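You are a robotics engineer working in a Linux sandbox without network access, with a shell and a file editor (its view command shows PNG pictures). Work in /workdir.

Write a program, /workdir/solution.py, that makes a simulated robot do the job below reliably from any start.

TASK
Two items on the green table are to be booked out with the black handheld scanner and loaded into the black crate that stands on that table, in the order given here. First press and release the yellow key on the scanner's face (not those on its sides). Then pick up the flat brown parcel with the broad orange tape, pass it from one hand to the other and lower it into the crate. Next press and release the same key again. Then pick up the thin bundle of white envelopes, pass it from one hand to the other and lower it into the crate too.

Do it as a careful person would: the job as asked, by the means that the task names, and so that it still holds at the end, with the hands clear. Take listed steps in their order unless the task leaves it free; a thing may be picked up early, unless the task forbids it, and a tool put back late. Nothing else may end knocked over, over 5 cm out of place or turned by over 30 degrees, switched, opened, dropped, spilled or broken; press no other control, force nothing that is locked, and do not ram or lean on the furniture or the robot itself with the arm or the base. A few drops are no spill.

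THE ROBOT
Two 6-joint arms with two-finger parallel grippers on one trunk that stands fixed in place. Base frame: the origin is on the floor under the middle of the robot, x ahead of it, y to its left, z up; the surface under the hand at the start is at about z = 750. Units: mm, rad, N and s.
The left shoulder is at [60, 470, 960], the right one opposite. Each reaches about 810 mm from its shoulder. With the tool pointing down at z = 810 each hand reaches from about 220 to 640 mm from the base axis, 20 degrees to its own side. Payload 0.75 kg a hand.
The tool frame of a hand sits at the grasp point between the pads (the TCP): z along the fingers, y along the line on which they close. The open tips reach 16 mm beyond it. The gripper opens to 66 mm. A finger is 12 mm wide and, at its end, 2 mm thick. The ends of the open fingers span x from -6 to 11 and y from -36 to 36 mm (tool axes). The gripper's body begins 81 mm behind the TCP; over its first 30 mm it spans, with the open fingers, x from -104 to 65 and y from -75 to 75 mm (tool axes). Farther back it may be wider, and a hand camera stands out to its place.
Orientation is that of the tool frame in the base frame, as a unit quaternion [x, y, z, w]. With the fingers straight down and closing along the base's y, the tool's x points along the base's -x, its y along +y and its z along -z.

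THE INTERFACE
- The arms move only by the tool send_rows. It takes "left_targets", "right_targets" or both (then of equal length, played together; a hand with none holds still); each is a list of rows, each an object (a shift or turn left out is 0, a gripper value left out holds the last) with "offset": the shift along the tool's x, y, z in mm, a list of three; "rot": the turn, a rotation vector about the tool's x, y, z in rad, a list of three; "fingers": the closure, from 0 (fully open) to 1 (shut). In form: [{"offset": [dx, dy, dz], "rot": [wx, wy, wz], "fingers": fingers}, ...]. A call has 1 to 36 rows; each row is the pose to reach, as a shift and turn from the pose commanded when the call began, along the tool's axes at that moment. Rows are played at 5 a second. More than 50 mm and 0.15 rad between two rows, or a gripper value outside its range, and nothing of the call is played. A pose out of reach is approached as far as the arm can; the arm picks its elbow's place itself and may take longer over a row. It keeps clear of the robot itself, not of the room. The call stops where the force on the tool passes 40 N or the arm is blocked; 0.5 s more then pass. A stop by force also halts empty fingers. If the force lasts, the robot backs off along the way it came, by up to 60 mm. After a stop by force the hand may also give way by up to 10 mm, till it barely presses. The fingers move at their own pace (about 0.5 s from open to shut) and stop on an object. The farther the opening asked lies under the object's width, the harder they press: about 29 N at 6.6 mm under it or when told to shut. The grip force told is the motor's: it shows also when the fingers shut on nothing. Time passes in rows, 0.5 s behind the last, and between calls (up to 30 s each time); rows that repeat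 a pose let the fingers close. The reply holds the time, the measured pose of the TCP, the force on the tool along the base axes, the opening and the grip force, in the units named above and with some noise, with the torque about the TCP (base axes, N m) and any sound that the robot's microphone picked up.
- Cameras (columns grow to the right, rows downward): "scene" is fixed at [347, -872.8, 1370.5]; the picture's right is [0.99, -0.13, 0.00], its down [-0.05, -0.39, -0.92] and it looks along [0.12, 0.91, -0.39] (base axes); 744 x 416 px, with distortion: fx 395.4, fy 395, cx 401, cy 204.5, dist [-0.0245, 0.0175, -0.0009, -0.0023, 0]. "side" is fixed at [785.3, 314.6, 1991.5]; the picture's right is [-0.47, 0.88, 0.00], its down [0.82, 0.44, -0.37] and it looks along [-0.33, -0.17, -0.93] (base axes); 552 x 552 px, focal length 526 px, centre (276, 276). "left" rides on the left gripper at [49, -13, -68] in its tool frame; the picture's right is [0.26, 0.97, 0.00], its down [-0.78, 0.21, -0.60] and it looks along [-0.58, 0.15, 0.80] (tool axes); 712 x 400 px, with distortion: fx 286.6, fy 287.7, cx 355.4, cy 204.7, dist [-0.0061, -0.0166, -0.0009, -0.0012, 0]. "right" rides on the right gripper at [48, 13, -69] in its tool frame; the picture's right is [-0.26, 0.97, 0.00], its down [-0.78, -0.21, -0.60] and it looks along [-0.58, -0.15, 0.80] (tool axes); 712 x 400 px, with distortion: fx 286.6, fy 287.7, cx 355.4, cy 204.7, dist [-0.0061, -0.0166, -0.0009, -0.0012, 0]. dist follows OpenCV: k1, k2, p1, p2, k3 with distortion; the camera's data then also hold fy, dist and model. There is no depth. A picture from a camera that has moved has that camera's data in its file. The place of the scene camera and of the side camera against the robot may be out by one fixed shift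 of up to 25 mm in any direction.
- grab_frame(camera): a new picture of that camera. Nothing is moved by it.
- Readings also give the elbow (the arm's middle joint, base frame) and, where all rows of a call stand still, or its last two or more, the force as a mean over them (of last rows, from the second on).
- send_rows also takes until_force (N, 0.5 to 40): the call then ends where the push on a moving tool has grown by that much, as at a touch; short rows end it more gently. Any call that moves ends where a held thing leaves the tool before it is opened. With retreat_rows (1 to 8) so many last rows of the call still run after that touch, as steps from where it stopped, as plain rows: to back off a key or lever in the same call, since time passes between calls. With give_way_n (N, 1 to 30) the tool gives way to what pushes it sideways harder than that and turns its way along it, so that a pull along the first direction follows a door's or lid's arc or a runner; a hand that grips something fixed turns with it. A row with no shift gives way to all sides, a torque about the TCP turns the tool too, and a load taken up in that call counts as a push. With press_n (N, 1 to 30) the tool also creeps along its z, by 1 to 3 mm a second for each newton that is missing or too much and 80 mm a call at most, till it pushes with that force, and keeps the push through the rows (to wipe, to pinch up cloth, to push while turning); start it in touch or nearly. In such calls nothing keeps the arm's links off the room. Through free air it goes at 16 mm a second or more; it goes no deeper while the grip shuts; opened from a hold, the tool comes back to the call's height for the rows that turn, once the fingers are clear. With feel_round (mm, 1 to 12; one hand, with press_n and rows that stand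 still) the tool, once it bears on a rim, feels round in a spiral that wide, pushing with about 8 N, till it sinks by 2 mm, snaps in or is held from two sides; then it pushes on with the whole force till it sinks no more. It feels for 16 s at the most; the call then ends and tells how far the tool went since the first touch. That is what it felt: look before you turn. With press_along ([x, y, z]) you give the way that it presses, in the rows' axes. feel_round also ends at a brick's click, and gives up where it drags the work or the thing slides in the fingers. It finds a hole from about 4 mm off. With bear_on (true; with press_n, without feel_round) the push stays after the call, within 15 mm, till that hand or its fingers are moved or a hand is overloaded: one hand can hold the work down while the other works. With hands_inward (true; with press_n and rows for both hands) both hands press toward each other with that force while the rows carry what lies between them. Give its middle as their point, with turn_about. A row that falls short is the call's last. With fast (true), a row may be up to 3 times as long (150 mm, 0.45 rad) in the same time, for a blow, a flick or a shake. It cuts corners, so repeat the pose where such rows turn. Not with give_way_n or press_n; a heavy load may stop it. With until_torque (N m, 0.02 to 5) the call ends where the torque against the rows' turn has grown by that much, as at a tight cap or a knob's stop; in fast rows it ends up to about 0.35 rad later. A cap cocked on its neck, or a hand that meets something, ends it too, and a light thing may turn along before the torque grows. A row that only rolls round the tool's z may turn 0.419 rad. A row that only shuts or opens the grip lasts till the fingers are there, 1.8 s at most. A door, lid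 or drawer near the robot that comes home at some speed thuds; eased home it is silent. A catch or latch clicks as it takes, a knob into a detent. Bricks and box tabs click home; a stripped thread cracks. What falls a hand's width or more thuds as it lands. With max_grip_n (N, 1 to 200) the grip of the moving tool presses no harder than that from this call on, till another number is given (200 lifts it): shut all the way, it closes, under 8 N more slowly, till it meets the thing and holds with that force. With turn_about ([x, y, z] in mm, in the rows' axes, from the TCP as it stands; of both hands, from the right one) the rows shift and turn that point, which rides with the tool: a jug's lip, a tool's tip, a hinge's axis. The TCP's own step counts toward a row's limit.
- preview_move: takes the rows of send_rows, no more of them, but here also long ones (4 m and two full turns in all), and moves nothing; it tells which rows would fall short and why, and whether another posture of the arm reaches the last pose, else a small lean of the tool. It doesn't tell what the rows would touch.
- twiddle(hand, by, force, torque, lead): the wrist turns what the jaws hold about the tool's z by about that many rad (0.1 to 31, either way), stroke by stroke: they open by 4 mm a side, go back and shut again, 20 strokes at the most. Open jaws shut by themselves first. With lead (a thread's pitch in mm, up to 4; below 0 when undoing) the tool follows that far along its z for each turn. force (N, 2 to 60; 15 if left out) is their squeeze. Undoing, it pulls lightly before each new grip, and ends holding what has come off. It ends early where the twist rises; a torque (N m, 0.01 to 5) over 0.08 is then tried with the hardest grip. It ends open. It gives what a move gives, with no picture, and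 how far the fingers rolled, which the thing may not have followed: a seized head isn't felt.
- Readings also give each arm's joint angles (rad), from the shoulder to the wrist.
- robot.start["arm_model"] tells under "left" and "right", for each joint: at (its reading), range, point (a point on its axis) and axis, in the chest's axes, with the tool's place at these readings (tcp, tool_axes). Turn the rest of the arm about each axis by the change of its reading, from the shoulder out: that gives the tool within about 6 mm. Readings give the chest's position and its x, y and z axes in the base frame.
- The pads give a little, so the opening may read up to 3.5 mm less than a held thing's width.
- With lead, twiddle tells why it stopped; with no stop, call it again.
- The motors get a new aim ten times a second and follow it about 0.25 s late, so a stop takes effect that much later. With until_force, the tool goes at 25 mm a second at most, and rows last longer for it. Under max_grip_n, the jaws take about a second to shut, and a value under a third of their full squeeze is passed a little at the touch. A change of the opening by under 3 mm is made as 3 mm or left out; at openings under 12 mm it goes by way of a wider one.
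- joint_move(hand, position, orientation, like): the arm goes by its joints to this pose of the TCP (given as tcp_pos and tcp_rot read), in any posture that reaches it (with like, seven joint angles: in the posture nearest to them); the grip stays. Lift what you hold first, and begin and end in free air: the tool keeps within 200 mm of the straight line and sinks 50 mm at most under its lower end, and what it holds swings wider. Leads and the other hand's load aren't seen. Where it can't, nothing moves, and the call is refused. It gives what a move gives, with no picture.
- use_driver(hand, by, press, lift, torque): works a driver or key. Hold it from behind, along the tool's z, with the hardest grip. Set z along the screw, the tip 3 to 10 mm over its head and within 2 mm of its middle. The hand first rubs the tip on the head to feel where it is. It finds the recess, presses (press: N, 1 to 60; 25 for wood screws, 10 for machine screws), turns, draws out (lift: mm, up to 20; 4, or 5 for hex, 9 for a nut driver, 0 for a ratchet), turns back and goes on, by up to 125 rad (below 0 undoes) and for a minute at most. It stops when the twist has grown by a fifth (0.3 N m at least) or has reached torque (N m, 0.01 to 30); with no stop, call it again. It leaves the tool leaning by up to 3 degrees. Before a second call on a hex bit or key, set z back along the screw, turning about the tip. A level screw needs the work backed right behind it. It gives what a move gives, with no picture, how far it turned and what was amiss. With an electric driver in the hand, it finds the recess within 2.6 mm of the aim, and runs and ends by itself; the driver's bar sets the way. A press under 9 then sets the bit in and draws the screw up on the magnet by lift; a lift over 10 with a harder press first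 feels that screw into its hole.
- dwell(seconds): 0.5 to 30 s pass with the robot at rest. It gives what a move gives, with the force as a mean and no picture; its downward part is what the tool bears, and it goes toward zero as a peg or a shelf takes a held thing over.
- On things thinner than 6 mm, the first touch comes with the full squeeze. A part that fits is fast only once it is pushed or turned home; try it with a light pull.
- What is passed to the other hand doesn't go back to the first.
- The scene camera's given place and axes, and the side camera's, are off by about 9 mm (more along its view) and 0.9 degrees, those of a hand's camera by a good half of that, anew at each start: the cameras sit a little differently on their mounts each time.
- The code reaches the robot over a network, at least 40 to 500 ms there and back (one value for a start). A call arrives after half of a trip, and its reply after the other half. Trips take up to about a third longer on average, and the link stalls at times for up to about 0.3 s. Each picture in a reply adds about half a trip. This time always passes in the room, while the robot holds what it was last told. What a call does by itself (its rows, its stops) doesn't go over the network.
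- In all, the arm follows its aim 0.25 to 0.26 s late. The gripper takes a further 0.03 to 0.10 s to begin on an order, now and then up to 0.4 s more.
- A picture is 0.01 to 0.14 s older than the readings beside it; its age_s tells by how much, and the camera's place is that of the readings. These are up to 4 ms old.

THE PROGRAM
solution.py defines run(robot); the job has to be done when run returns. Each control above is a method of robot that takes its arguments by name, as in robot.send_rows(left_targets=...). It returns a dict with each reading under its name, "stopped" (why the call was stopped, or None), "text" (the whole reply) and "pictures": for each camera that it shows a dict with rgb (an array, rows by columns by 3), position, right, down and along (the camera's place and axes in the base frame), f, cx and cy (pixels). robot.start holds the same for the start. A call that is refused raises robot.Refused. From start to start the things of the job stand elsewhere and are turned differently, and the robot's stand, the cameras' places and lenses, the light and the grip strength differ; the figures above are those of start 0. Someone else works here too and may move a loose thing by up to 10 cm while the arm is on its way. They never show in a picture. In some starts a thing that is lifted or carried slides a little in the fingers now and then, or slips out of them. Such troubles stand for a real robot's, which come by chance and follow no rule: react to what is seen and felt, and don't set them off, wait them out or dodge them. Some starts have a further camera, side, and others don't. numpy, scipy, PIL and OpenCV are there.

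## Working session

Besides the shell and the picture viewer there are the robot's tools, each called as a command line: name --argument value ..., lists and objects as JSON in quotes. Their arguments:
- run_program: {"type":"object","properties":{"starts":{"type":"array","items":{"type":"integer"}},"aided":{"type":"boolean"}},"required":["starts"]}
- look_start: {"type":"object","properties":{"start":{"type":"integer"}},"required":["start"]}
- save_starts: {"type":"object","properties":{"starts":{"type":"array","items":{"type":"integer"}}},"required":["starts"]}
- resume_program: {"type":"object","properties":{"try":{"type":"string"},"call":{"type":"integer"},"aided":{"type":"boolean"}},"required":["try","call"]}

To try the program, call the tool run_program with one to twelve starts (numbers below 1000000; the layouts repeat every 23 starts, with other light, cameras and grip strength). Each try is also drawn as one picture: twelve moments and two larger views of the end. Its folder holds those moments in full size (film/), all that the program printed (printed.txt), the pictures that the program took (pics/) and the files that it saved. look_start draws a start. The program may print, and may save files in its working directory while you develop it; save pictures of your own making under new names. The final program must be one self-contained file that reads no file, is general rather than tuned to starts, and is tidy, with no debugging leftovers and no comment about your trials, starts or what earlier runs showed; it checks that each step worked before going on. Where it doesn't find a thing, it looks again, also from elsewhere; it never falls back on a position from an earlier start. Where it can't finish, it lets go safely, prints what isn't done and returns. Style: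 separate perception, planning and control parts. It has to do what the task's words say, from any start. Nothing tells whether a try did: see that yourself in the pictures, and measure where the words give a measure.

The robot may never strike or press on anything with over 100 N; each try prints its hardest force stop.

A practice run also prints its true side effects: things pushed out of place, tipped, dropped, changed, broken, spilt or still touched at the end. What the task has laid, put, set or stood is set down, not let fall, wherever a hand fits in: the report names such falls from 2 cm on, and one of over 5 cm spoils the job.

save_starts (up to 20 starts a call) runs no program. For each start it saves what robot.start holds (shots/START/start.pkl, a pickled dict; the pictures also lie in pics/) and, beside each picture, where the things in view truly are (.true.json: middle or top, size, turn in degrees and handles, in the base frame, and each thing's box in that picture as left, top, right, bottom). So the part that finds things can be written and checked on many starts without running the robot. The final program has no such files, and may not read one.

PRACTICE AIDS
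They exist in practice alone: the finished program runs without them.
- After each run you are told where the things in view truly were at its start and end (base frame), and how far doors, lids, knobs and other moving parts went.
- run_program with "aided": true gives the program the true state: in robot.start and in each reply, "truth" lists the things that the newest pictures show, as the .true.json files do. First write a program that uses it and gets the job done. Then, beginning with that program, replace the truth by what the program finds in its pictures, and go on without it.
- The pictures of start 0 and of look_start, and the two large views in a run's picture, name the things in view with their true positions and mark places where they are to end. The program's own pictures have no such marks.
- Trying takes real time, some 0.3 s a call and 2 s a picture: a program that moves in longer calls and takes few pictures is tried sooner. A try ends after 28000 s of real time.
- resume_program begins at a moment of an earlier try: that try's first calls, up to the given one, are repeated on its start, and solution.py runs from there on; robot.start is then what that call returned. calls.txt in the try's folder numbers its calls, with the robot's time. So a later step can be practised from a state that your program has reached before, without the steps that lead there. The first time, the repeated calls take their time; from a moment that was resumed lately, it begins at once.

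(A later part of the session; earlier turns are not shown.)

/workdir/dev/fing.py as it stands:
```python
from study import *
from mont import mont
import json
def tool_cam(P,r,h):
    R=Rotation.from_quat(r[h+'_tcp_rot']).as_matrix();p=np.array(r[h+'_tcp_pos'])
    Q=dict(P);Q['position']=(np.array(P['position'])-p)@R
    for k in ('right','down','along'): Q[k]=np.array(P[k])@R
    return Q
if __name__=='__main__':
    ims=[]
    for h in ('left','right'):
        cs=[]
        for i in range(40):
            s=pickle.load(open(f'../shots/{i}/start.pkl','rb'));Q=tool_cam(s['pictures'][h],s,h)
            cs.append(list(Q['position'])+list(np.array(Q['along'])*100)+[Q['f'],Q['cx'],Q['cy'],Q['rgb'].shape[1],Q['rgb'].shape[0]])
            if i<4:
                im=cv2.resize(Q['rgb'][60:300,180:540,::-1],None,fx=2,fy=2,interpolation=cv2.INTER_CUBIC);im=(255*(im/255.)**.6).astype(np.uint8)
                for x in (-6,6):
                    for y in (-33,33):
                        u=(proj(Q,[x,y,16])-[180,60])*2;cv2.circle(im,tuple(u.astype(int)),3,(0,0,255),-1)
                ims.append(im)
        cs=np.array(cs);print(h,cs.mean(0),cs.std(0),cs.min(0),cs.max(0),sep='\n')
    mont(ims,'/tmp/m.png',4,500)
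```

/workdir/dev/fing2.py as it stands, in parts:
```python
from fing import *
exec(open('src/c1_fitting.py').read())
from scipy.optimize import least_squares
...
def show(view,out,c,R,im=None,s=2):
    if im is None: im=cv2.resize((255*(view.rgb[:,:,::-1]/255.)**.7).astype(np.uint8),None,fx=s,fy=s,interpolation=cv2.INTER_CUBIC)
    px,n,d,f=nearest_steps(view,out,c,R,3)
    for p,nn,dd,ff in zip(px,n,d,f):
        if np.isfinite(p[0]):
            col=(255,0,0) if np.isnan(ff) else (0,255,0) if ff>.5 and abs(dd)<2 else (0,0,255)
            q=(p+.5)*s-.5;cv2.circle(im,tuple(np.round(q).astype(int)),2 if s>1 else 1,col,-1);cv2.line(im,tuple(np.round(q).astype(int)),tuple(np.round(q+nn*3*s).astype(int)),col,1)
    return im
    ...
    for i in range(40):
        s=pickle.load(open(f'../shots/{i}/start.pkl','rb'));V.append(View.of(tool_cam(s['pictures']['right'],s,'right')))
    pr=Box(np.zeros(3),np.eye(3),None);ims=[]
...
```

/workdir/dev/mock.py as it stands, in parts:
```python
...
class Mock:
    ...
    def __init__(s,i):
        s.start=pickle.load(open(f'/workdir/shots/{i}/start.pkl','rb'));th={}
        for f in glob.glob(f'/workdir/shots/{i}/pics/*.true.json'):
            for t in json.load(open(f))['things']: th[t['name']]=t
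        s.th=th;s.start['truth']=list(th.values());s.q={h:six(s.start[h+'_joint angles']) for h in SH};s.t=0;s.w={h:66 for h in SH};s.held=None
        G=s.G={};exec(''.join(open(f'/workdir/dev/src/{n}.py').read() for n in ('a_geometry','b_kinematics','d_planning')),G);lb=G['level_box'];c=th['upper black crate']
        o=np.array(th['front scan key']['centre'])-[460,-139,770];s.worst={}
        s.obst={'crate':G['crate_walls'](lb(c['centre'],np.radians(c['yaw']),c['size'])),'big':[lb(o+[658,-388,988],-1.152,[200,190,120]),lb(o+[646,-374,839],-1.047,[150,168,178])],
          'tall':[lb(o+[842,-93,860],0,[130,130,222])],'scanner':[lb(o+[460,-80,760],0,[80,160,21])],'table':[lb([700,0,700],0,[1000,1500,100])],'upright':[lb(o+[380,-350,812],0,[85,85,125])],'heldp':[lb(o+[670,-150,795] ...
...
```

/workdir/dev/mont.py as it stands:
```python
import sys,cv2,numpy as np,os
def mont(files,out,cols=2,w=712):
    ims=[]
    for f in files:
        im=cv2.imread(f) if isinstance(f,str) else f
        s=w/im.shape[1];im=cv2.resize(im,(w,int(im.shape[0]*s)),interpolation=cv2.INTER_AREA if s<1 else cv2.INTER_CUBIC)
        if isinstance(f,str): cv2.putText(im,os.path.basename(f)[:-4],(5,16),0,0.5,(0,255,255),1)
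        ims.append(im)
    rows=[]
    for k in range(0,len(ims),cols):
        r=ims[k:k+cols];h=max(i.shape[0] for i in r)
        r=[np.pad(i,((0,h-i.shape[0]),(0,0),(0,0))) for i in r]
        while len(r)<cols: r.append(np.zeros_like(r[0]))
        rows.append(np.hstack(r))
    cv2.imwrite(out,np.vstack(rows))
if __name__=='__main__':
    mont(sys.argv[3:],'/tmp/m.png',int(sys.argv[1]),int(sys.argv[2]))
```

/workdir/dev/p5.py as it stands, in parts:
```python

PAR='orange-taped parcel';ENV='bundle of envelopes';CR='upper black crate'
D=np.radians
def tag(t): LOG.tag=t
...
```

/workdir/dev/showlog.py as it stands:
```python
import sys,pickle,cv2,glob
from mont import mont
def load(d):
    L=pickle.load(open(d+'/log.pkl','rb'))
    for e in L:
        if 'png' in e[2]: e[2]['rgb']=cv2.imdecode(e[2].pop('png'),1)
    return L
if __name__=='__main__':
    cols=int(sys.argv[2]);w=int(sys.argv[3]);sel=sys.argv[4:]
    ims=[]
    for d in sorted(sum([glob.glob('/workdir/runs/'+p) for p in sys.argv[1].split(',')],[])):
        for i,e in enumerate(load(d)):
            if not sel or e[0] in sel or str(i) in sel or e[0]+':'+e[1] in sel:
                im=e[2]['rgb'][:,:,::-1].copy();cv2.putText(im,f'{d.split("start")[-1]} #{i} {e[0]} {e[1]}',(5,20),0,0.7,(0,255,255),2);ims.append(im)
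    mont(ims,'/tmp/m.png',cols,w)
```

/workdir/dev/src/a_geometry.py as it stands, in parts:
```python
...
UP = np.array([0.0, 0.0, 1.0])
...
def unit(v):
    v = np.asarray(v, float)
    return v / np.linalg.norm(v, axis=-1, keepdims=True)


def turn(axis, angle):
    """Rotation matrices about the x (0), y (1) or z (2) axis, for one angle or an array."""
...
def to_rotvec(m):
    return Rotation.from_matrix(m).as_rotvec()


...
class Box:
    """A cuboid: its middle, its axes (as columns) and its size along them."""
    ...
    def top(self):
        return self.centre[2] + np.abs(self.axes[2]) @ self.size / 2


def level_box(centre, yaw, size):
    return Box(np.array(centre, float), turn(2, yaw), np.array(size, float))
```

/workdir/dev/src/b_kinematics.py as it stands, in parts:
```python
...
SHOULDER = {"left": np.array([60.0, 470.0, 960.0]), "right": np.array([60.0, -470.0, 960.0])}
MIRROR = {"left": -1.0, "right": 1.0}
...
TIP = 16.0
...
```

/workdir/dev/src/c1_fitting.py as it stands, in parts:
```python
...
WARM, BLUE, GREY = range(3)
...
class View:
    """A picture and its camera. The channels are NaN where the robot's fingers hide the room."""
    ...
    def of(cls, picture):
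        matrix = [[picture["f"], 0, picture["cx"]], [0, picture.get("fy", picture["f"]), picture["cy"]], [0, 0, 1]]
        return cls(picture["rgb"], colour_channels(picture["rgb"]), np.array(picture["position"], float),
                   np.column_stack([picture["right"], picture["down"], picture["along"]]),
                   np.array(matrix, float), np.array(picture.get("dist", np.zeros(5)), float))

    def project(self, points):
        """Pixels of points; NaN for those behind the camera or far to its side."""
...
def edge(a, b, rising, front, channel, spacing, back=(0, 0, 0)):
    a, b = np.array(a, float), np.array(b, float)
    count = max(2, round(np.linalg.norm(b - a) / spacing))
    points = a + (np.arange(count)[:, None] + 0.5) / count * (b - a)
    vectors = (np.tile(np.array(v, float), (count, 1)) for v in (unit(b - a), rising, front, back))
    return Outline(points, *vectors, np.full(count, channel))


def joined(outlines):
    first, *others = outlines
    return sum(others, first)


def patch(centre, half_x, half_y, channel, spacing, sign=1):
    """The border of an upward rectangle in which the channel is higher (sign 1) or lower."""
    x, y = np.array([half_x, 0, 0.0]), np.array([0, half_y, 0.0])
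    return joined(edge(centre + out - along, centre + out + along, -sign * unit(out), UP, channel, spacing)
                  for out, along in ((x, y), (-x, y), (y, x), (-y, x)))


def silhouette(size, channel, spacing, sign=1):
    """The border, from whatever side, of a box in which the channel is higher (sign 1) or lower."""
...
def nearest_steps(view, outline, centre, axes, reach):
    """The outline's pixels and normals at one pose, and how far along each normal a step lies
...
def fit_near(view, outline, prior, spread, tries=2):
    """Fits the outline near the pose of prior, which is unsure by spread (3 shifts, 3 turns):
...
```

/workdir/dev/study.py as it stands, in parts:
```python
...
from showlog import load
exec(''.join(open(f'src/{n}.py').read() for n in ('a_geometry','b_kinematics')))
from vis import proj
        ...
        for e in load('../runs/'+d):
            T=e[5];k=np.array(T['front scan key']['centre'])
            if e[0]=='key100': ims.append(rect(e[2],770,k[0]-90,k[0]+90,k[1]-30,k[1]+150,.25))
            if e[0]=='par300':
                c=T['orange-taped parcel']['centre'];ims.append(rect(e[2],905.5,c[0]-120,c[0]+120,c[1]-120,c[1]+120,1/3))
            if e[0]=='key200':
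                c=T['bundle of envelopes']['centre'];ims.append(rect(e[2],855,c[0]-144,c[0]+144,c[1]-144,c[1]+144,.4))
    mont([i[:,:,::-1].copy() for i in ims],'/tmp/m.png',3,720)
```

View /tmp/m.png

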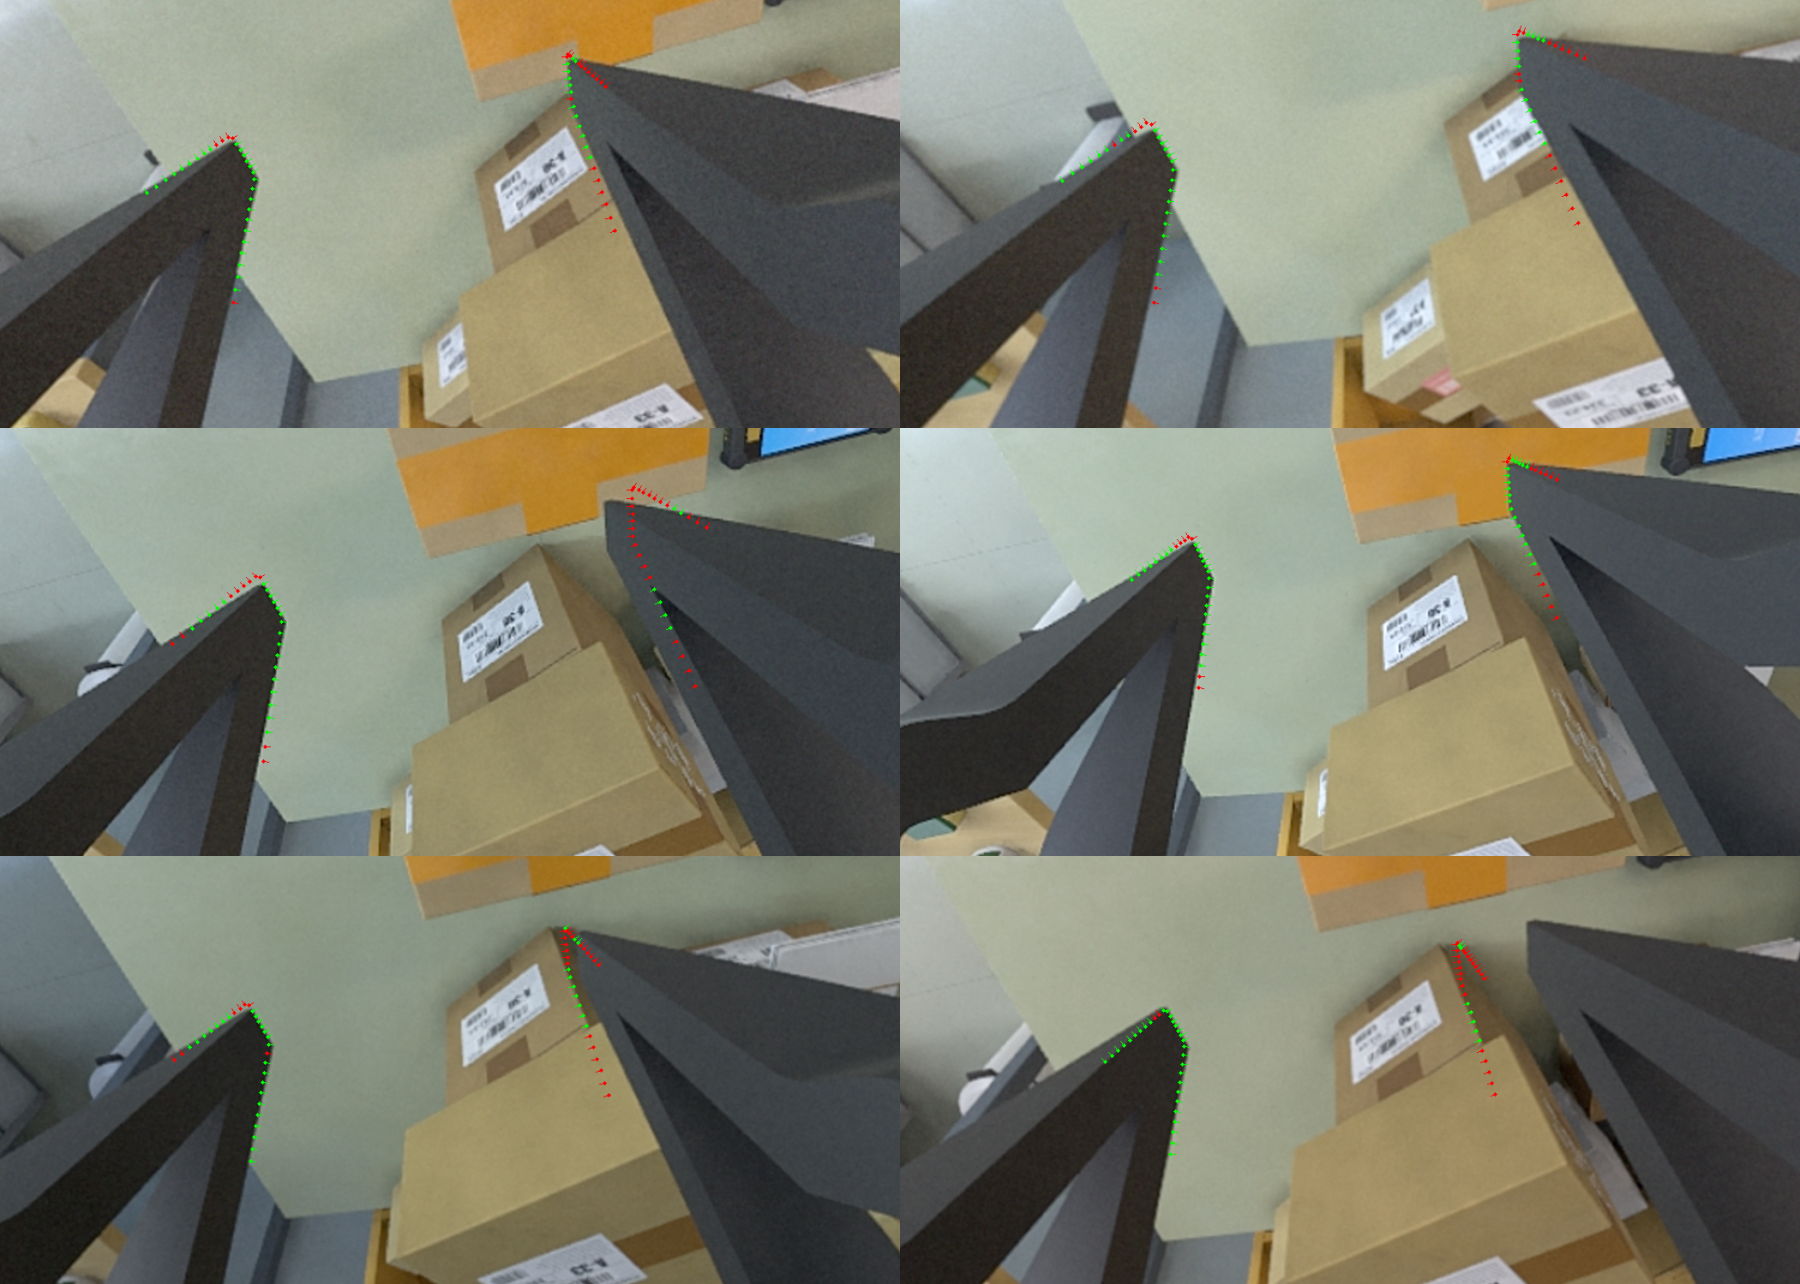

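```bash
cd /workdir/dev; cat > fing3.py <<'EOF'
from fing2 import *
def corners(par,s):
    x0,x1,xb,yb,xf,yf,y0=par
    return np.array([[xb,(33+yb)*s,-14],[x0,(33+y0)*s,16],[x1,33*s,16],[xf,(33+yf)*s,-14]])
def fm(par):
    out=[]
    for s in (1,-1):
        a,b,c,d=corners(par,s);F=[0,-s,0]
        out+=[edge(a,b,[-1,0,0],[1,0,-1],GREY,2.5),edge(b,c,[0,0,1],F,GREY,1.5),edge(c,d,[1,0,0],F,GREY,2.5)]
    return joined(out)
V=[]
for i in range(40):
    s=pickle.load(open(f'../shots/{i}/start.pkl','rb'));V.append(View.of(tool_cam(s['pictures']['right'],s,'right')))
v=V[3];M={-1:[(100,256.8),(272,165.9),(281.9,186.9),(256.2,349.5)],1:[(624.7,139),(455.6,118.7),(455.6,146.6),(560.6,349.5)]}
def res(x):
    r=[]
    for s in M:
        u=v.project(corners(x[:7],s)+x[7:]);m=np.array(M[s]);r+=list((u[1:3]-m[1:3]).ravel())
        for a,b in ((0,1),(3,2)):
            d=unit(m[a]-m[b]);w=u[a]-m[b];r.append(d[0]*w[1]-d[1]*w[0])
    return r+list(x[7:]/10)+[x[0]+x[1],x[6]]
o=least_squares(res,[-4.5,4.5,-14,10,12,0,0,0,0,0]);print(o.x,o.fun);par=o.x[:7]
pr=Box(np.zeros(3),np.eye(3),None)
for it in range(4):
    out=fm(par);F=[fit_near(v,out,pr,[5,5,5,.001,.001,.001],3) for v in V]
    C=np.array([f.centre for f in F]);S=np.array([f.support for f in F]);print(np.round(S*100),C[S>.8].mean(0),C[S>.8].std(0))
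    obs=[]
    for v,f in zip(V,F):
        if f.support>.7:
            px,n,d,w=nearest_steps(v,out,f.centre,f.axes,4);obs.append((v,f.centre,px+n*d[:,None],n,np.nan_to_num(w)))
    cnt=[len(edge(a,b,UP,UP,0,sp).points) for s in (1,-1) for a,b,sp in zip(corners(par,s),corners(par,s)[1:],(2.5,1.5,2.5))]
    def pts(p): return np.vstack([a+(np.arange(n)[:,None]+.5)/n*(b-a) for (a,b),n in zip([(a,b) for s in (1,-1) for a,b in zip(corners(p,s),corners(p,s)[1:])],cnt)])
    def res(x):
        P=pts(x[:7]);sh=x[7:].reshape(-1,3)
        return np.concatenate([np.nan_to_num(((v.project(P+c)-t)*n).sum(-1))*w for (v,_,t,n,w),c in zip(obs,sh)]+[[x[0]+x[1]]])
    o=least_squares(res,np.concatenate([par]+[c for _,c,*_ in obs]),loss='cauchy');par=o.x[:7];print(par.round(2).tolist(),np.sqrt(np.mean(o.fun**2)))
ims=[show(v,out,f.centre,f.axes)[200:700,200:1250] for v,f in zip(V[:6],F)];mont(ims,'/tmp/m.png',2,900)
EOF
time python3 fing3.py
```

```text
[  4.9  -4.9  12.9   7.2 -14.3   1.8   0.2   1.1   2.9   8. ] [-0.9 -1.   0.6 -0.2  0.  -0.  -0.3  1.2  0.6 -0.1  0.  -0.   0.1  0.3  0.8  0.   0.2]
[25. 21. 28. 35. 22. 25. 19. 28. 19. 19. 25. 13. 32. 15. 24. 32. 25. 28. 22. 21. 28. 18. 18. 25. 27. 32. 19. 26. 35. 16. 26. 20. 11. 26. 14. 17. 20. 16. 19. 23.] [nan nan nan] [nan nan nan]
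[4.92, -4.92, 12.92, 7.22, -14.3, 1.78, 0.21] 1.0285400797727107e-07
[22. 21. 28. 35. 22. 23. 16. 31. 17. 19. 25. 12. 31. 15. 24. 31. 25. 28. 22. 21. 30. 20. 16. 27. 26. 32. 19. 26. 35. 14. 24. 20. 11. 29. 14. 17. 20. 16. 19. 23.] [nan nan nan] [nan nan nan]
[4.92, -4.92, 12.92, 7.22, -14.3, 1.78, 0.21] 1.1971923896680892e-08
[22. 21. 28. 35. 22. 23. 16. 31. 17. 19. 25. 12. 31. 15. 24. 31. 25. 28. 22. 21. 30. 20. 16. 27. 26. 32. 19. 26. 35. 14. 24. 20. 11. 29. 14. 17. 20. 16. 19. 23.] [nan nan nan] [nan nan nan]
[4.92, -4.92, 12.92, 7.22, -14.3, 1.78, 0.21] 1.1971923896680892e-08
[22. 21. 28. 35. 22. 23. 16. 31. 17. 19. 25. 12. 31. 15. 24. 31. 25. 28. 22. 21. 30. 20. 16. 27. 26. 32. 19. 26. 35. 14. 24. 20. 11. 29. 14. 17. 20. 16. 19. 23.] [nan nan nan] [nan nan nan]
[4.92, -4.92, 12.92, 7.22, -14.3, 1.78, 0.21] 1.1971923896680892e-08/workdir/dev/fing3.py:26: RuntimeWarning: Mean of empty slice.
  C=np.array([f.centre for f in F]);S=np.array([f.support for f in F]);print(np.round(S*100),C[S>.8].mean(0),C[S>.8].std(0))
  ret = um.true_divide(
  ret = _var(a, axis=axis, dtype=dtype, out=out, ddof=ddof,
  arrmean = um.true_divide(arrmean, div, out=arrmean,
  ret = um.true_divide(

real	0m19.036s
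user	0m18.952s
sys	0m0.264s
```

View /tmp/m.png

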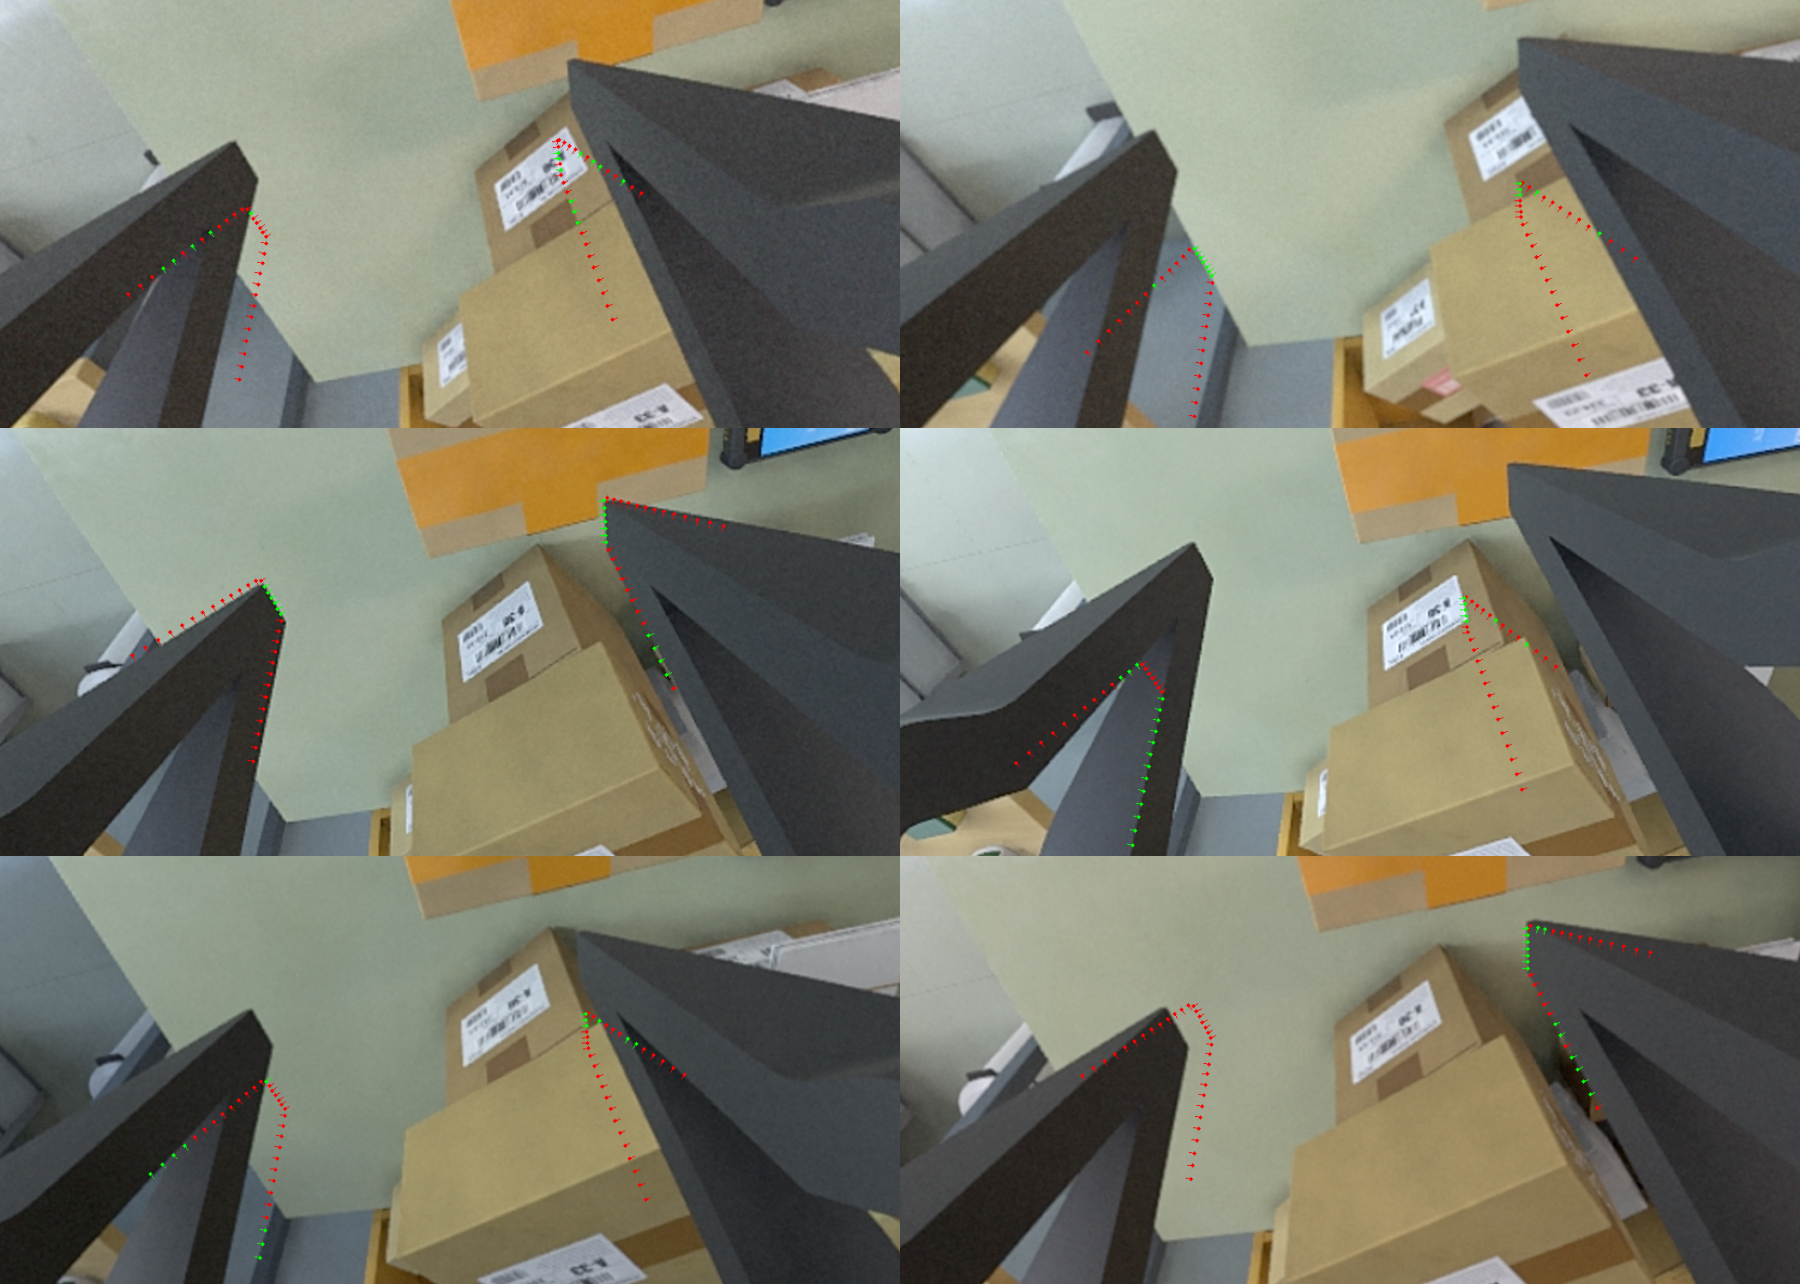

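```bash
cd /workdir/dev; sed -i 's/edge(a,b,\[-1,0,0\],\[1,0,-1\],GREY,2.5)/edge(a,b,[1,0,0],[1,0,-1],GREY,2.5)/; s/edge(c,d,\[1,0,0\],F,GREY,2.5)/edge(c,d,[-1,0,0],F,GREY,2.5)/; s/\[-4.5,4.5,-14,10,12,0,0,0,0,0\]/[4.5,-4.5,14,10,-12,0,0,0,0,0]/' fing3.py; time python3 fing3.py
```

```text
[  4.9  -4.9  12.9   7.2 -14.3   1.8   0.2   1.1   2.9   8. ] [-0.9 -1.   0.6 -0.2  0.   0.  -0.3  1.2  0.6 -0.1 -0.   0.   0.1  0.3  0.8  0.   0.2]
[93. 83. 69. 91. 71. 52. 87. 57. 68. 95. 76. 85. 65. 97. 82. 92. 95. 89. 67. 90. 85. 97. 85. 65. 85. 87. 76. 87. 92. 74. 71. 66. 91. 95. 71. 86. 90. 89. 88. 64.] [ 4.1 -0.1 -0.1] [3.  3.4 4.7]
[5.01, -5.01, 11.0, 13.49, -15.99, 2.95, 0.21] 0.756658646297817
[ 99.  91.  90.  93.  78.  62.  87.  52.  69.  97.  89.  72.  76.  97.  89. 100.  91.  92.  80.  89.  92. 100.  98.  71.  91.  89.  92.  84.  91. 100.  62.  89. 100.
  93.  70.  83.  98.  88.  98.  68.] [ 3.6 -0.4 -0.1] [3.3 3.4 4.8]
[5.06, -5.06, 9.76, 17.46, -16.39, 3.17, 0.2] 0.7776390640891646
[ 99.  90.  91.  93.  77.  81.  87.  56.  76.  97.  90.  88.  79.  92.  89. 100.  91.  93.  91.  88.  92. 100.  98.  71.  90.  88.  92.  85.  91.  99.  62.  91. 100.
  91.  71.  81.  97.  84.  98.  68.] [ 3.5 -0.7 -0.2] [3.2 3.7 5.1]
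[5.09, -5.09, 9.54, 18.03, -16.48, 3.2, 0.18] 0.7839848563405676
[ 96.  89.  91.  93.  77.  81.  86.  55.  78.  97.  88.  87.  79.  90.  89.  99.  91.  93.  92.  87.  92. 100.  97.  74.  90.  88.  92.  85.  91.  98.  61.  93. 100.
  87.  71.  82.  97.  84.  98.  69.] [ 3.5 -0.7 -0.2] [3.2 3.7 5.1]
[5.1, -5.1, 9.56, 17.94, -16.48, 3.2, 0.18] 0.7816257041991949
real	0m27.442s
user	0m31.498s
sys	0m0.229s
```

```bash
cd /workdir/dev; python3 - <<'EOF'
s=open('fing3.py').read()
a=s.index('def corners');b=s.index('def fm')
s=s[:a]+'''def corners(par,s):
    x0,x1,xb,xf=par[:4] if s>0 else par[4:8]
    return np.array([[xb,(33+10)*s,-14],[x0,33*s,16],[x1,33*s,16],[xf,33*s,-14]])
'''+s[b:]
a=s.index('v=V[3]');b=s.index('pr=Box')
s=s[:a]+'par=np.array([8.6,-1.6,18,-12,8.6,-1.6,17,-11])\n'+s[b:]
s=s.replace("x[:7]","x[:8]").replace("x[7:]","x[8:]").replace("+[[x[0]+x[1]]]","+[[10*(x[0]+x[1]-x[4]-x[5])],10*sh.mean(0)[:1]]").replace("f.support>.7","f.support>.6")
open('fing3.py','w').write(s)
EOF
python3 fing3.py
```

```text
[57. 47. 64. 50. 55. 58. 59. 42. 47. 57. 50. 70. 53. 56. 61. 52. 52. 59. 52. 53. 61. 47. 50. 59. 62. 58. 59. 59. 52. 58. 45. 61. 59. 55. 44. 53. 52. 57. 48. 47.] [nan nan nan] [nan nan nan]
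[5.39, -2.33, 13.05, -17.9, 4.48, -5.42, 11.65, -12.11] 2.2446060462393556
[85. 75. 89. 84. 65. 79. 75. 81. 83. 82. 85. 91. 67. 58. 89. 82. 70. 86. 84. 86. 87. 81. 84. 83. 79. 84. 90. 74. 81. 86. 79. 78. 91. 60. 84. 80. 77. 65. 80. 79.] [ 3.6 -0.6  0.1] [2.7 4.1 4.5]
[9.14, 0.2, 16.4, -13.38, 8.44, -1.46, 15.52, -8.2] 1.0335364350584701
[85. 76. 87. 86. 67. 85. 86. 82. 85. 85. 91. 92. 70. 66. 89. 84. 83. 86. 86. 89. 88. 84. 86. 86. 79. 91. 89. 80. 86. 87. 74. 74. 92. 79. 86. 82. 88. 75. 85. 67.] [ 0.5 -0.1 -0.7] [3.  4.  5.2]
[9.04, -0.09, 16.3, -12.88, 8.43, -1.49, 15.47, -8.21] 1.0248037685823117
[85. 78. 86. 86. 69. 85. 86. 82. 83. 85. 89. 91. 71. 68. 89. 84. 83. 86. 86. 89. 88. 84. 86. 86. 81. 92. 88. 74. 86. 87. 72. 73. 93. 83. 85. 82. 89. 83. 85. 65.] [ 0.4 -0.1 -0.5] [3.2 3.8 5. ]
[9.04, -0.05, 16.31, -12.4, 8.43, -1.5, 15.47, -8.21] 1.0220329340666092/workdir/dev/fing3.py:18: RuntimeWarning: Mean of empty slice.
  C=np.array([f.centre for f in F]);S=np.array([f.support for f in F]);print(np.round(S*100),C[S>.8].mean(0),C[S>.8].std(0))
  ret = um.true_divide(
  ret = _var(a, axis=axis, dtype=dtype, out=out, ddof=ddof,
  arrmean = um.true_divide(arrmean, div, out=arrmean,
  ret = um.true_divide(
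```

View /tmp/m.png

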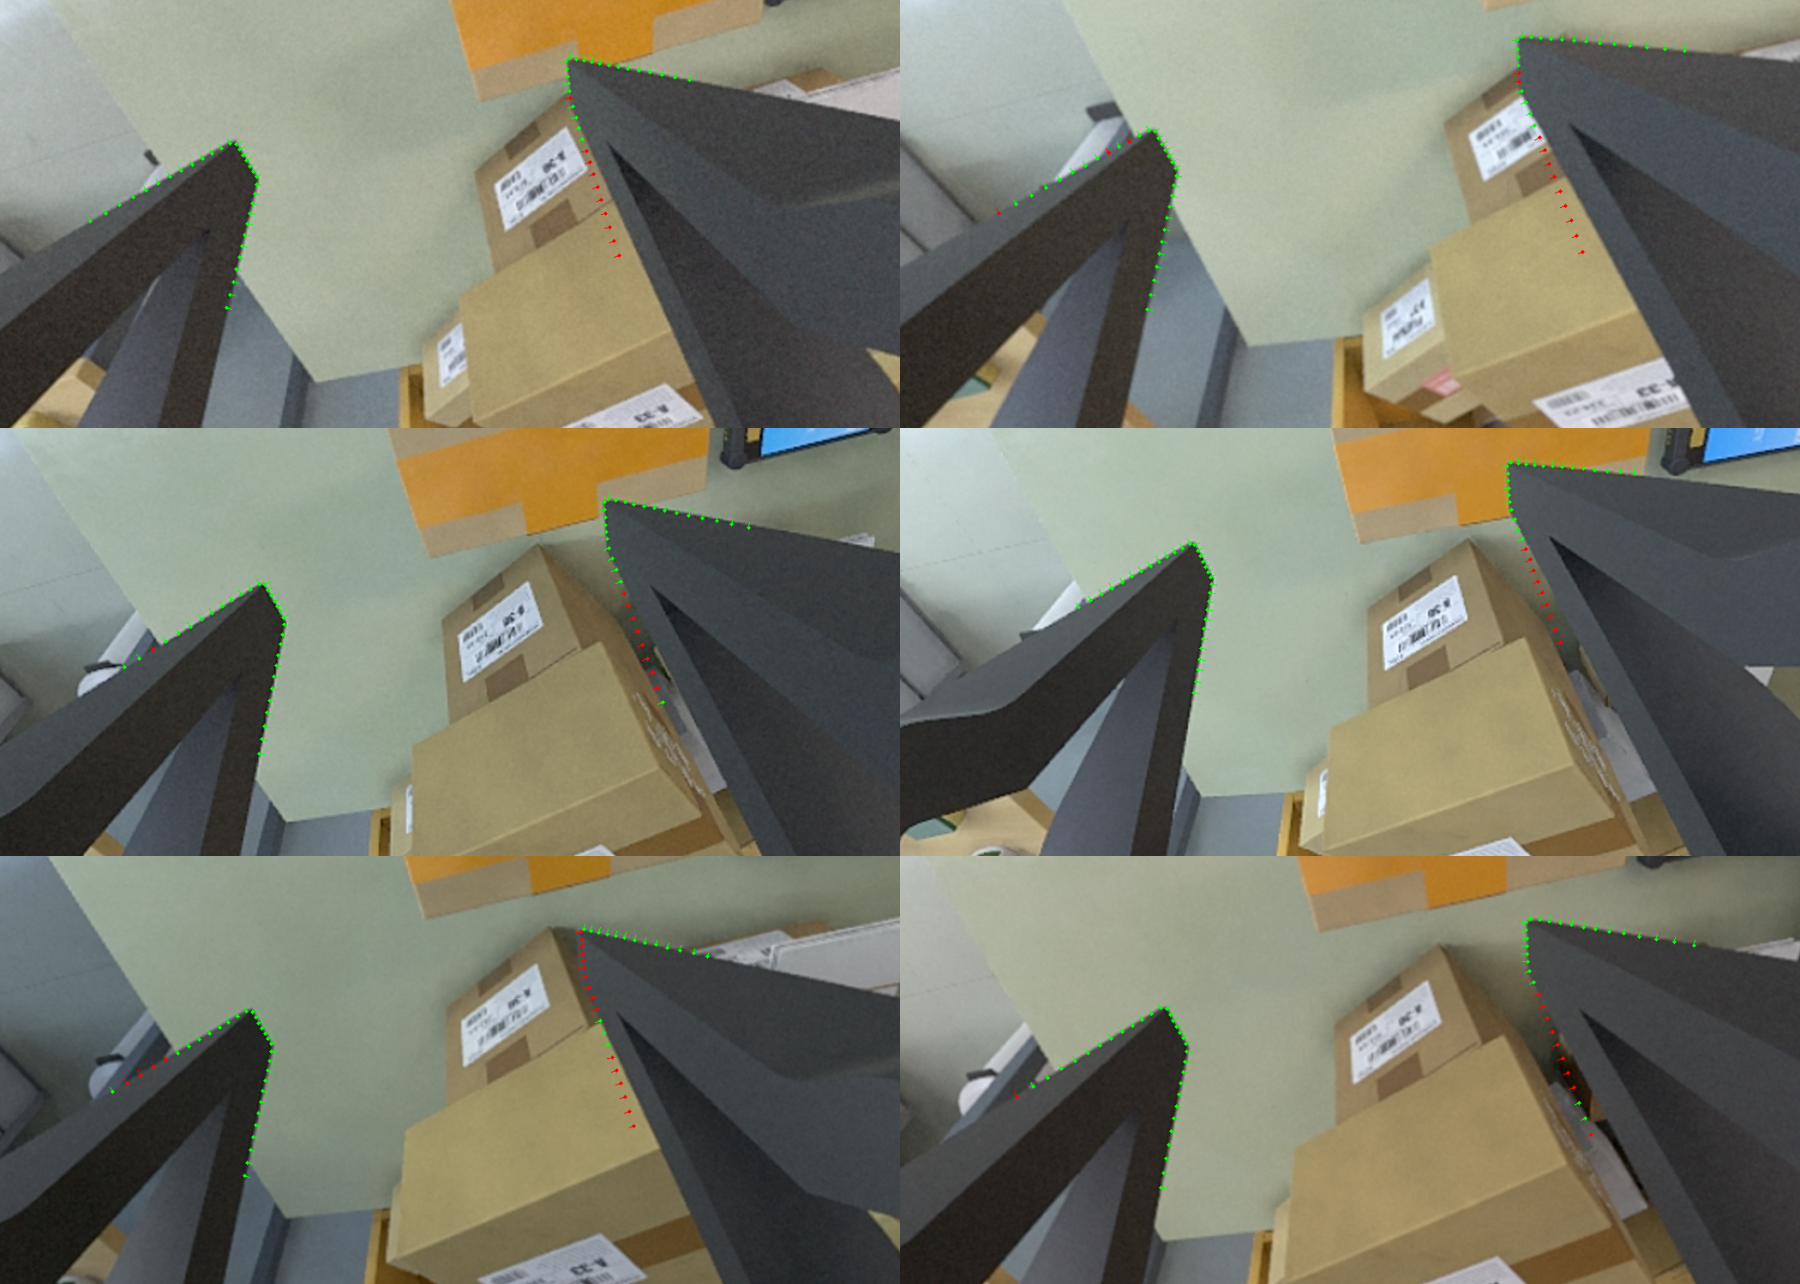

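```bash
cd /workdir/dev; sed -i 's/edge(a,b,\[1,0,0\],/edge(a,b,[0,0,1],/; s/edge(c,d,\[-1,0,0\],/edge(c,d,[0,0,1],/; s/par=np.array(\[8.6,-1.6,18,-12,8.6,-1.6,17,-11\])/par=np.array([8.5,-1.5,15.5,-8.2,8.5,-1.5,15.5,-8.2])/; s/range(4):/range(2):/' fing3.py; python3 fing3.py
```

```text
[90. 86. 70. 95. 51. 73. 91. 57. 62. 92. 80. 69. 74. 93. 90. 97. 98. 93. 71. 92. 77. 92. 91. 68. 87. 88. 94. 86. 93. 76. 69. 76. 83. 95. 63. 82. 91. 92. 91. 58.] [ 0.7  0.2 -0.3] [3.1 3.1 5. ]
[9.04, -1.58, 16.19, -4.29, 8.43, -1.49, 15.49, -8.21] 0.8252318084029377
[ 99.  92.  88.  97.  63.  83.  81.  48.  85.  99.  93.  87.  77.  90.  92. 100.  81.  94. 100.  92.  94.  98.  98.  84.  93.  90.  96.  83.  95.  97.  61.  93. 100.
  98.  91.  86.  97.  89.  98.  81.] [ 0.3 -0.3 -0.9] [3.2 3.6 5.2]
[9.04, -1.48, 16.26, -4.21, 8.37, -1.55, 15.43, -8.28] 0.7600925954717686
```

```bash
cd /workdir/dev; cat > src/c2_things.py <<'EOF'


# ======================================================================================
# Perception: the hand's cameras and the things of the job
# ======================================================================================

def finger_rim(side, width, sign):
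    """Four points, in tool axes, round the tip of one finger as its hand's camera sees it."""
    lower = -4.2 if sign == MIRROR[side] else -8.3
    rim = np.array([[16.0, 10, -14], [8.7, 0, TIP], [-1.5, 0, TIP], [lower, 0, -14]])
    return (rim + [0, width / 2, 0]) * [1, sign, 1]


class HandCamera:
    """A hand's camera. Where the open fingertips show tells how it sits on its mount."""

    def __init__(self, side):
        self.side = side
        self.shift = np.zeros(3)
        self.backdrops = []
        self.fingers = joined(edge(a, b, UP, (1, 0, -1), GREY, 2.0)
                              for rim in (finger_rim(side, OPENING, sign) for sign in (1, -1))
                              for a, b in zip(rim, rim[1:]))

    def calibrate(self, view, tcp, axes):
        """Fits the fingers in the mean of the pictures so far, where the room is blurred out."""
        self.backdrops.append(view.channels.copy())
        mean = replace(view, channels=np.mean(self.backdrops, 0),
                       position=(view.position - tcp) @ axes, axes=axes.T @ view.axes)
        fit = fit_near(mean, self.fingers, Box(np.zeros(3), np.eye(3), None), [4.5] * 3 + [0.001] * 3, tries=3)
        if fit.support > 0.55:
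            self.shift = -fit.centre

    def view(self, picture, tcp, axes, width):
        view = View.of(picture)
        if width > OPENING - 2 and len(self.backdrops) < 8:
            self.calibrate(view, tcp, axes)
        view.position = view.position + axes @ self.shift
        hidden = np.zeros(view.rgb.shape[:2], np.uint8)
        for sign in (1, -1):
            rim = view.project(tcp + finger_rim(self.side, width, sign) @ axes.T)
            rim[[0, 3]] = rim[[1, 2]] + 1500 * unit(rim[[0, 3]] - rim[[1, 2]])
            cv2.fillPoly(hidden, [np.round(rim).astype(np.int32)], 1)
        view.channels[cv2.dilate(hidden, np.ones((9, 9), np.uint8)) > 0] = np.nan
        return view


@dataclass
class Thing:
    """What is known of a thing's looks: x runs along its length and z out of its upper face."""
    name: str
    size: np.ndarray
    outline: Outline
    mark: np.ndarray = field(default_factory=lambda: np.zeros(3))
    mark_hues: tuple = (0, 360)


def parcel_model():
    size, tape = np.array([204.0, 108.0, 31.0]), 26.0
    x, _, z = size / 2
    edges = [silhouette(size, WARM, 7)]
    for end in (1, -1):
        for y in (tape, -tape):
            inward = (0, -np.sign(y), 0)
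            edges.append(edge((end * tape, y, z), (end * x, y, z), inward, UP, WARM, 5))
            edges.append(edge((end * x, y, z), (end * x, y, -z), inward, (end, 0, 0), WARM, 4))
    return Thing("the parcel", size, joined(edges), np.array([0, 0, z]), (12, 45))


def bundle_model():
    size = np.array([221.0, 111.0, 14.0])
    stamp = np.array([87.5, 32.5, 7.0])
    outline = silhouette(size, BLUE, 7) + patch(stamp, 13, 12.5, WARM, 4)
    return Thing("the envelopes", size, outline, stamp, (-20, 14))


def scanner_model():
    """Its origin is the middle of the yellow key's top."""
    screen = np.array([62.0, 0.0, -1.2])
    outline = patch(screen, 52, 30, WARM, 5, sign=-1) + patch(np.zeros(3), 6, 12, WARM, 3)
    return Thing("the scanner", np.array([160.0, 80.0, 21.0]), outline, screen, (190, 235))


PARCEL, BUNDLE, SCANNER = parcel_model(), bundle_model(), scanner_model()
EOF
cat > pdev.py <<'EOF'
import sys,glob,cv2,numpy as np,pickle,time,os
from showlog import load
from mont import mont
exec(''.join(open(f'/workdir/dev/src/{n}.py').read() for n in ('a_geometry','b_kinematics','c1_fitting','c2_things')))
np.set_printoptions(precision=1,suppress=True,linewidth=190)
PAR='orange-taped parcel';ENV='bundle of envelopes';CR='upper black crate';KEY='front scan key'
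def runs(pat): return sorted(d for d in sum([glob.glob('/workdir/runs/'+p) for p in pat.split(',')],[]) if os.path.exists(d+'/log.pkl'))
def views(d):
    cams={h:HandCamera(h) for h in SHOULDER};L=load(d)
    for i,e in enumerate(L):
        c=e[1];r=e[3]
        if c in cams:
            q=np.delete(r[c+'_joint angles'],2);tcp=np.array(r[c+'_tcp_pos']);R=Rotation.from_quat(r[c+'_tcp_rot']).as_matrix()
            v=cams[c].view(e[2],tcp,R,r[c+'_width']);v.tcp,v.tool,v.q,v.shift=tcp,R,q,cams[c].shift
        else: v=View.of(e[2])
        v.tag,v.cam,v.truth,v.i,v.start,v.r=e[0],c,e[5],i,d.split('start')[-1],r
        yield v
def show(view,out,c,R,im=None,s=1,text=''):
    if im is None:
        im=(255*(view.rgb[:,:,::-1]/255.)**.8).astype(np.uint8);m=np.isnan(view.channels[...,0]);im[m]=im[m]//2+np.array([40,0,40],np.uint8)
        im=cv2.resize(im,None,fx=s,fy=s,interpolation=cv2.INTER_CUBIC)
        cv2.putText(im,f'{getattr(view,"start","")} #{getattr(view,"i","")} {getattr(view,"tag","")} {text}',(5,im.shape[0]-10),0,0.6*s,(0,255,255),2)
    if out is None: return im
    px,n,d,f=nearest_steps(view,out,c,R,3)
    for p,nn,dd,ff in zip(px,n,d,f):
        if np.isfinite(p[0]):
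            col=(255,0,0) if np.isnan(ff) else (0,255,0) if ff>.5 and abs(dd)<2 else (0,0,255)
            q=(p+.5)*s-.5;cv2.circle(im,tuple(np.round(q).astype(int)),2,col,-1)
    return im
def tpose(T,n):
    t=T[n]
    if n==KEY: return Box(np.array(t['centre'])+[0,0,1.],turn(2,np.pi/2),None)
    return level_box(t['centre'],np.radians(t['yaw']),t['size'])
EOF
cat > err1.py <<'EOF'
from pdev import *
ims=[]
for d in runs(sys.argv[1]):
    for v in views(d):
        if v.cam not in SHOULDER: continue
        for n,th,tags in ((KEY,SCANNER,('sr1','sr2','key200','key100','key45','released')),(PAR,PARCEL,('start','sr1','sr2','par300','par120','par50','par0')),(ENV,BUNDLE,('sr2','key200','sl2'))):
            if v.tag in tags and (v.cam=='right' or v.tag=='sl2'):
                p=tpose(v.truth,n);t0=time.time();f=fit_near(v,th.outline,p,[12,12,12,.05,.05,.05])
                E=p.axes@f.axes.T;tcp=p.centre+E@(v.tcp-f.centre)
                print(v.start,v.tag.ljust(8),n[:5],f'sup {f.support:.2f} n {f.seen:3d} rot',np.degrees(to_rotvec(E)),'tcp',tcp-v.tcp,'shift',v.shift,f'{time.time()-t0:.2f}')
                ims.append(show(v,th.outline,f.centre,f.axes))
mont(ims[:16],'/tmp/m.png',4,500)
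EOF
python3 err1.py '014_*'
```

```text
1 start    orang sup 0.93 n 116 rot [-3.5 -1.9 -0.6] tcp [-4.3  5.8  8.4] shift [-3.  -0.7  6.5] 0.32
1 sl2      bundl sup 0.99 n 116 rot [-0.3  0.1  1.1] tcp [14.5 -5.9 12.5] shift [-2.4  5.1  7.6] 0.26
1 sr1      front sup 0.84 n  79 rot [-2.   0.7  0.2] tcp [21.8 20.7  0.5] shift [-3.2 -1.1  6.7] 0.06
1 sr1      orang sup 0.94 n  98 rot [-0.4 -1.7 -0.3] tcp [-0.1  3.9  3.9] shift [-3.2 -1.1  6.7] 0.31
1 sr2      front sup 0.91 n  90 rot [-0.   1.7 -0.2] tcp [ 24.6  12.7 -11.7] shift [-3.1 -1.3  6.4] 0.06
1 sr2      orang sup 0.84 n 152 rot [ 0.8 -2.1  0.2] tcp [-4.5  6.6  5.4] shift [-3.1 -1.3  6.4] 0.28
1 sr2      bundl sup 0.96 n  98 rot [ 1.  -1.5 -0.7] tcp [ 3.9  6.5 -3.4] shift [-3.1 -1.3  6.4] 0.25
1 key200   front sup 0.89 n  72 rot [0.3 0.7 0.9] tcp [ 7.6  8.  -6.2] shift [-3.  -0.8  6.2] 0.06
1 key200   bundl sup 0.92 n 124 rot [ 0.7 -2.1 -0.1] tcp [-1.8  6.7 -1.6] shift [-3.  -0.8  6.2] 0.25
1 key100   front sup 0.83 n  67 rot [-0.1  0.   1. ] tcp [ 0.3  7.7 -1.1] shift [-3.  -0.8  6.2] 0.06
1 key45    front sup 0.86 n  63 rot [0.1 0.1 1.4] tcp [-0.7  8.1 -1.2] shift [-3.  -0.8  6.2] 0.06
1 released front sup 0.85 n  71 rot [0.8 0.6 1.6] tcp [ 0.8  6.5 -1.6] shift [-3.  -0.8  6.2] 0.06
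1 par300   orang sup 0.93 n 103 rot [ 0.3 -2.4  0.1] tcp [-3.1 -0.3  3.7] shift [-3.3 -0.   6.7] 0.26
1 par120   orang sup 0.74 n 149 rot [-3.4 -2.2  0. ] tcp [-11.    1.3  -9. ] shift [-3.1 -0.4  6.6] 0.29
1 par50    orang sup 0.74 n 172 rot [-3.4  0.   0.5] tcp [-11.    1.6  -8.6] shift [-2.8 -0.1  6.8] 0.45
1 par0     orang sup 0.41 n 171 rot [0.6 0.5 0.5] tcp [-12.    2.4   4.8] shift [-3.  -0.3  6.1] 0.45
4 start    orang sup 0.97 n 137 rot [-1.  -3.5  0.5] tcp [-13.4  -1.    2.5] shift [3.8 5.2 1.8] 0.36
4 sl2      bundl sup 0.97 n 124 rot [ 1.2 -1.4 -1.1] tcp [16.3  9.1 -0. ] shift [2.9 2.3 2. ] 0.36
4 sr1      front sup 0.89 n  90 rot [-0.8  1.7  0.1] tcp [ 27.5  13.5 -10.8] shift [4.  4.3 1.5] 0.09
4 sr1      orang sup 0.98 n 141 rot [ 1.1 -3.3  0.6] tcp [-11.5  -4.    7.6] shift [4.  4.3 1.5] 0.27
4 sr2      front sup 0.91 n  90 rot [-0.9  1.8  0.1] tcp [ 26.3  13.8 -12.2] shift [4.8 3.7 1. ] 0.06
4 sr2      orang sup 0.87 n 172 rot [-0.  -1.5  0.6] tcp [-0.9  8.7  1.9] shift [4.8 3.7 1. ] 0.31
4 sr2      bundl sup 0.97 n 124 rot [ 0.8 -1.8 -0.2] tcp [ 5.1  3.7 -4.4] shift [4.8 3.7 1. ] 0.25
4 key200   front sup 0.93 n  79 rot [0.2 1.1 1.6] tcp [10.3  3.6 -6.9] shift [4.  5.3 0.3] 0.07
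4 key200   bundl sup 0.92 n 109 rot [ 0.6 -2.1  0.6] tcp [-0.5  2.9 -2.1] shift [4.  5.3 0.3] 0.26
4 key100   front sup 0.89 n  73 rot [0.9 0.8 2.1] tcp [ 4.1  2.4 -3.5] shift [4.  5.3 0.3] 0.06
4 key45    front sup 0.86 n  80 rot [-0.3  0.4  1.8] tcp [ 0.5  4.2 -0.5] shift [4.  5.3 0.3] 0.06
4 released front sup 0.86 n  86 rot [0.2 0.5 1.9] tcp [ 1.6  3.5 -1.7] shift [4.  5.3 0.3] 0.06
4 par300   orang sup 0.95 n 163 rot [ 0.3 -3.4  0.7] tcp [-10.8  -0.1   7. ] shift [3.4 6.  2.9] 0.31
4 par120   orang sup 0.84 n 153 rot [-1.  -2.1  0.7] tcp [-10.2  -0.3  -6.1] shift [3.9 6.2 2.2] 0.36
4 par50    orang sup 0.87 n 172 rot [-1.2 -0.8  0.9] tcp [-7.6  1.7 -6. ] shift [4.1 6.3 2.3] 0.30
4 par0     orang sup 0.83 n 134 rot [-3.   0.1  3.8] tcp [21.6  0.2 -4.9] shift [4.3 6.8 1.5] 0.30
```

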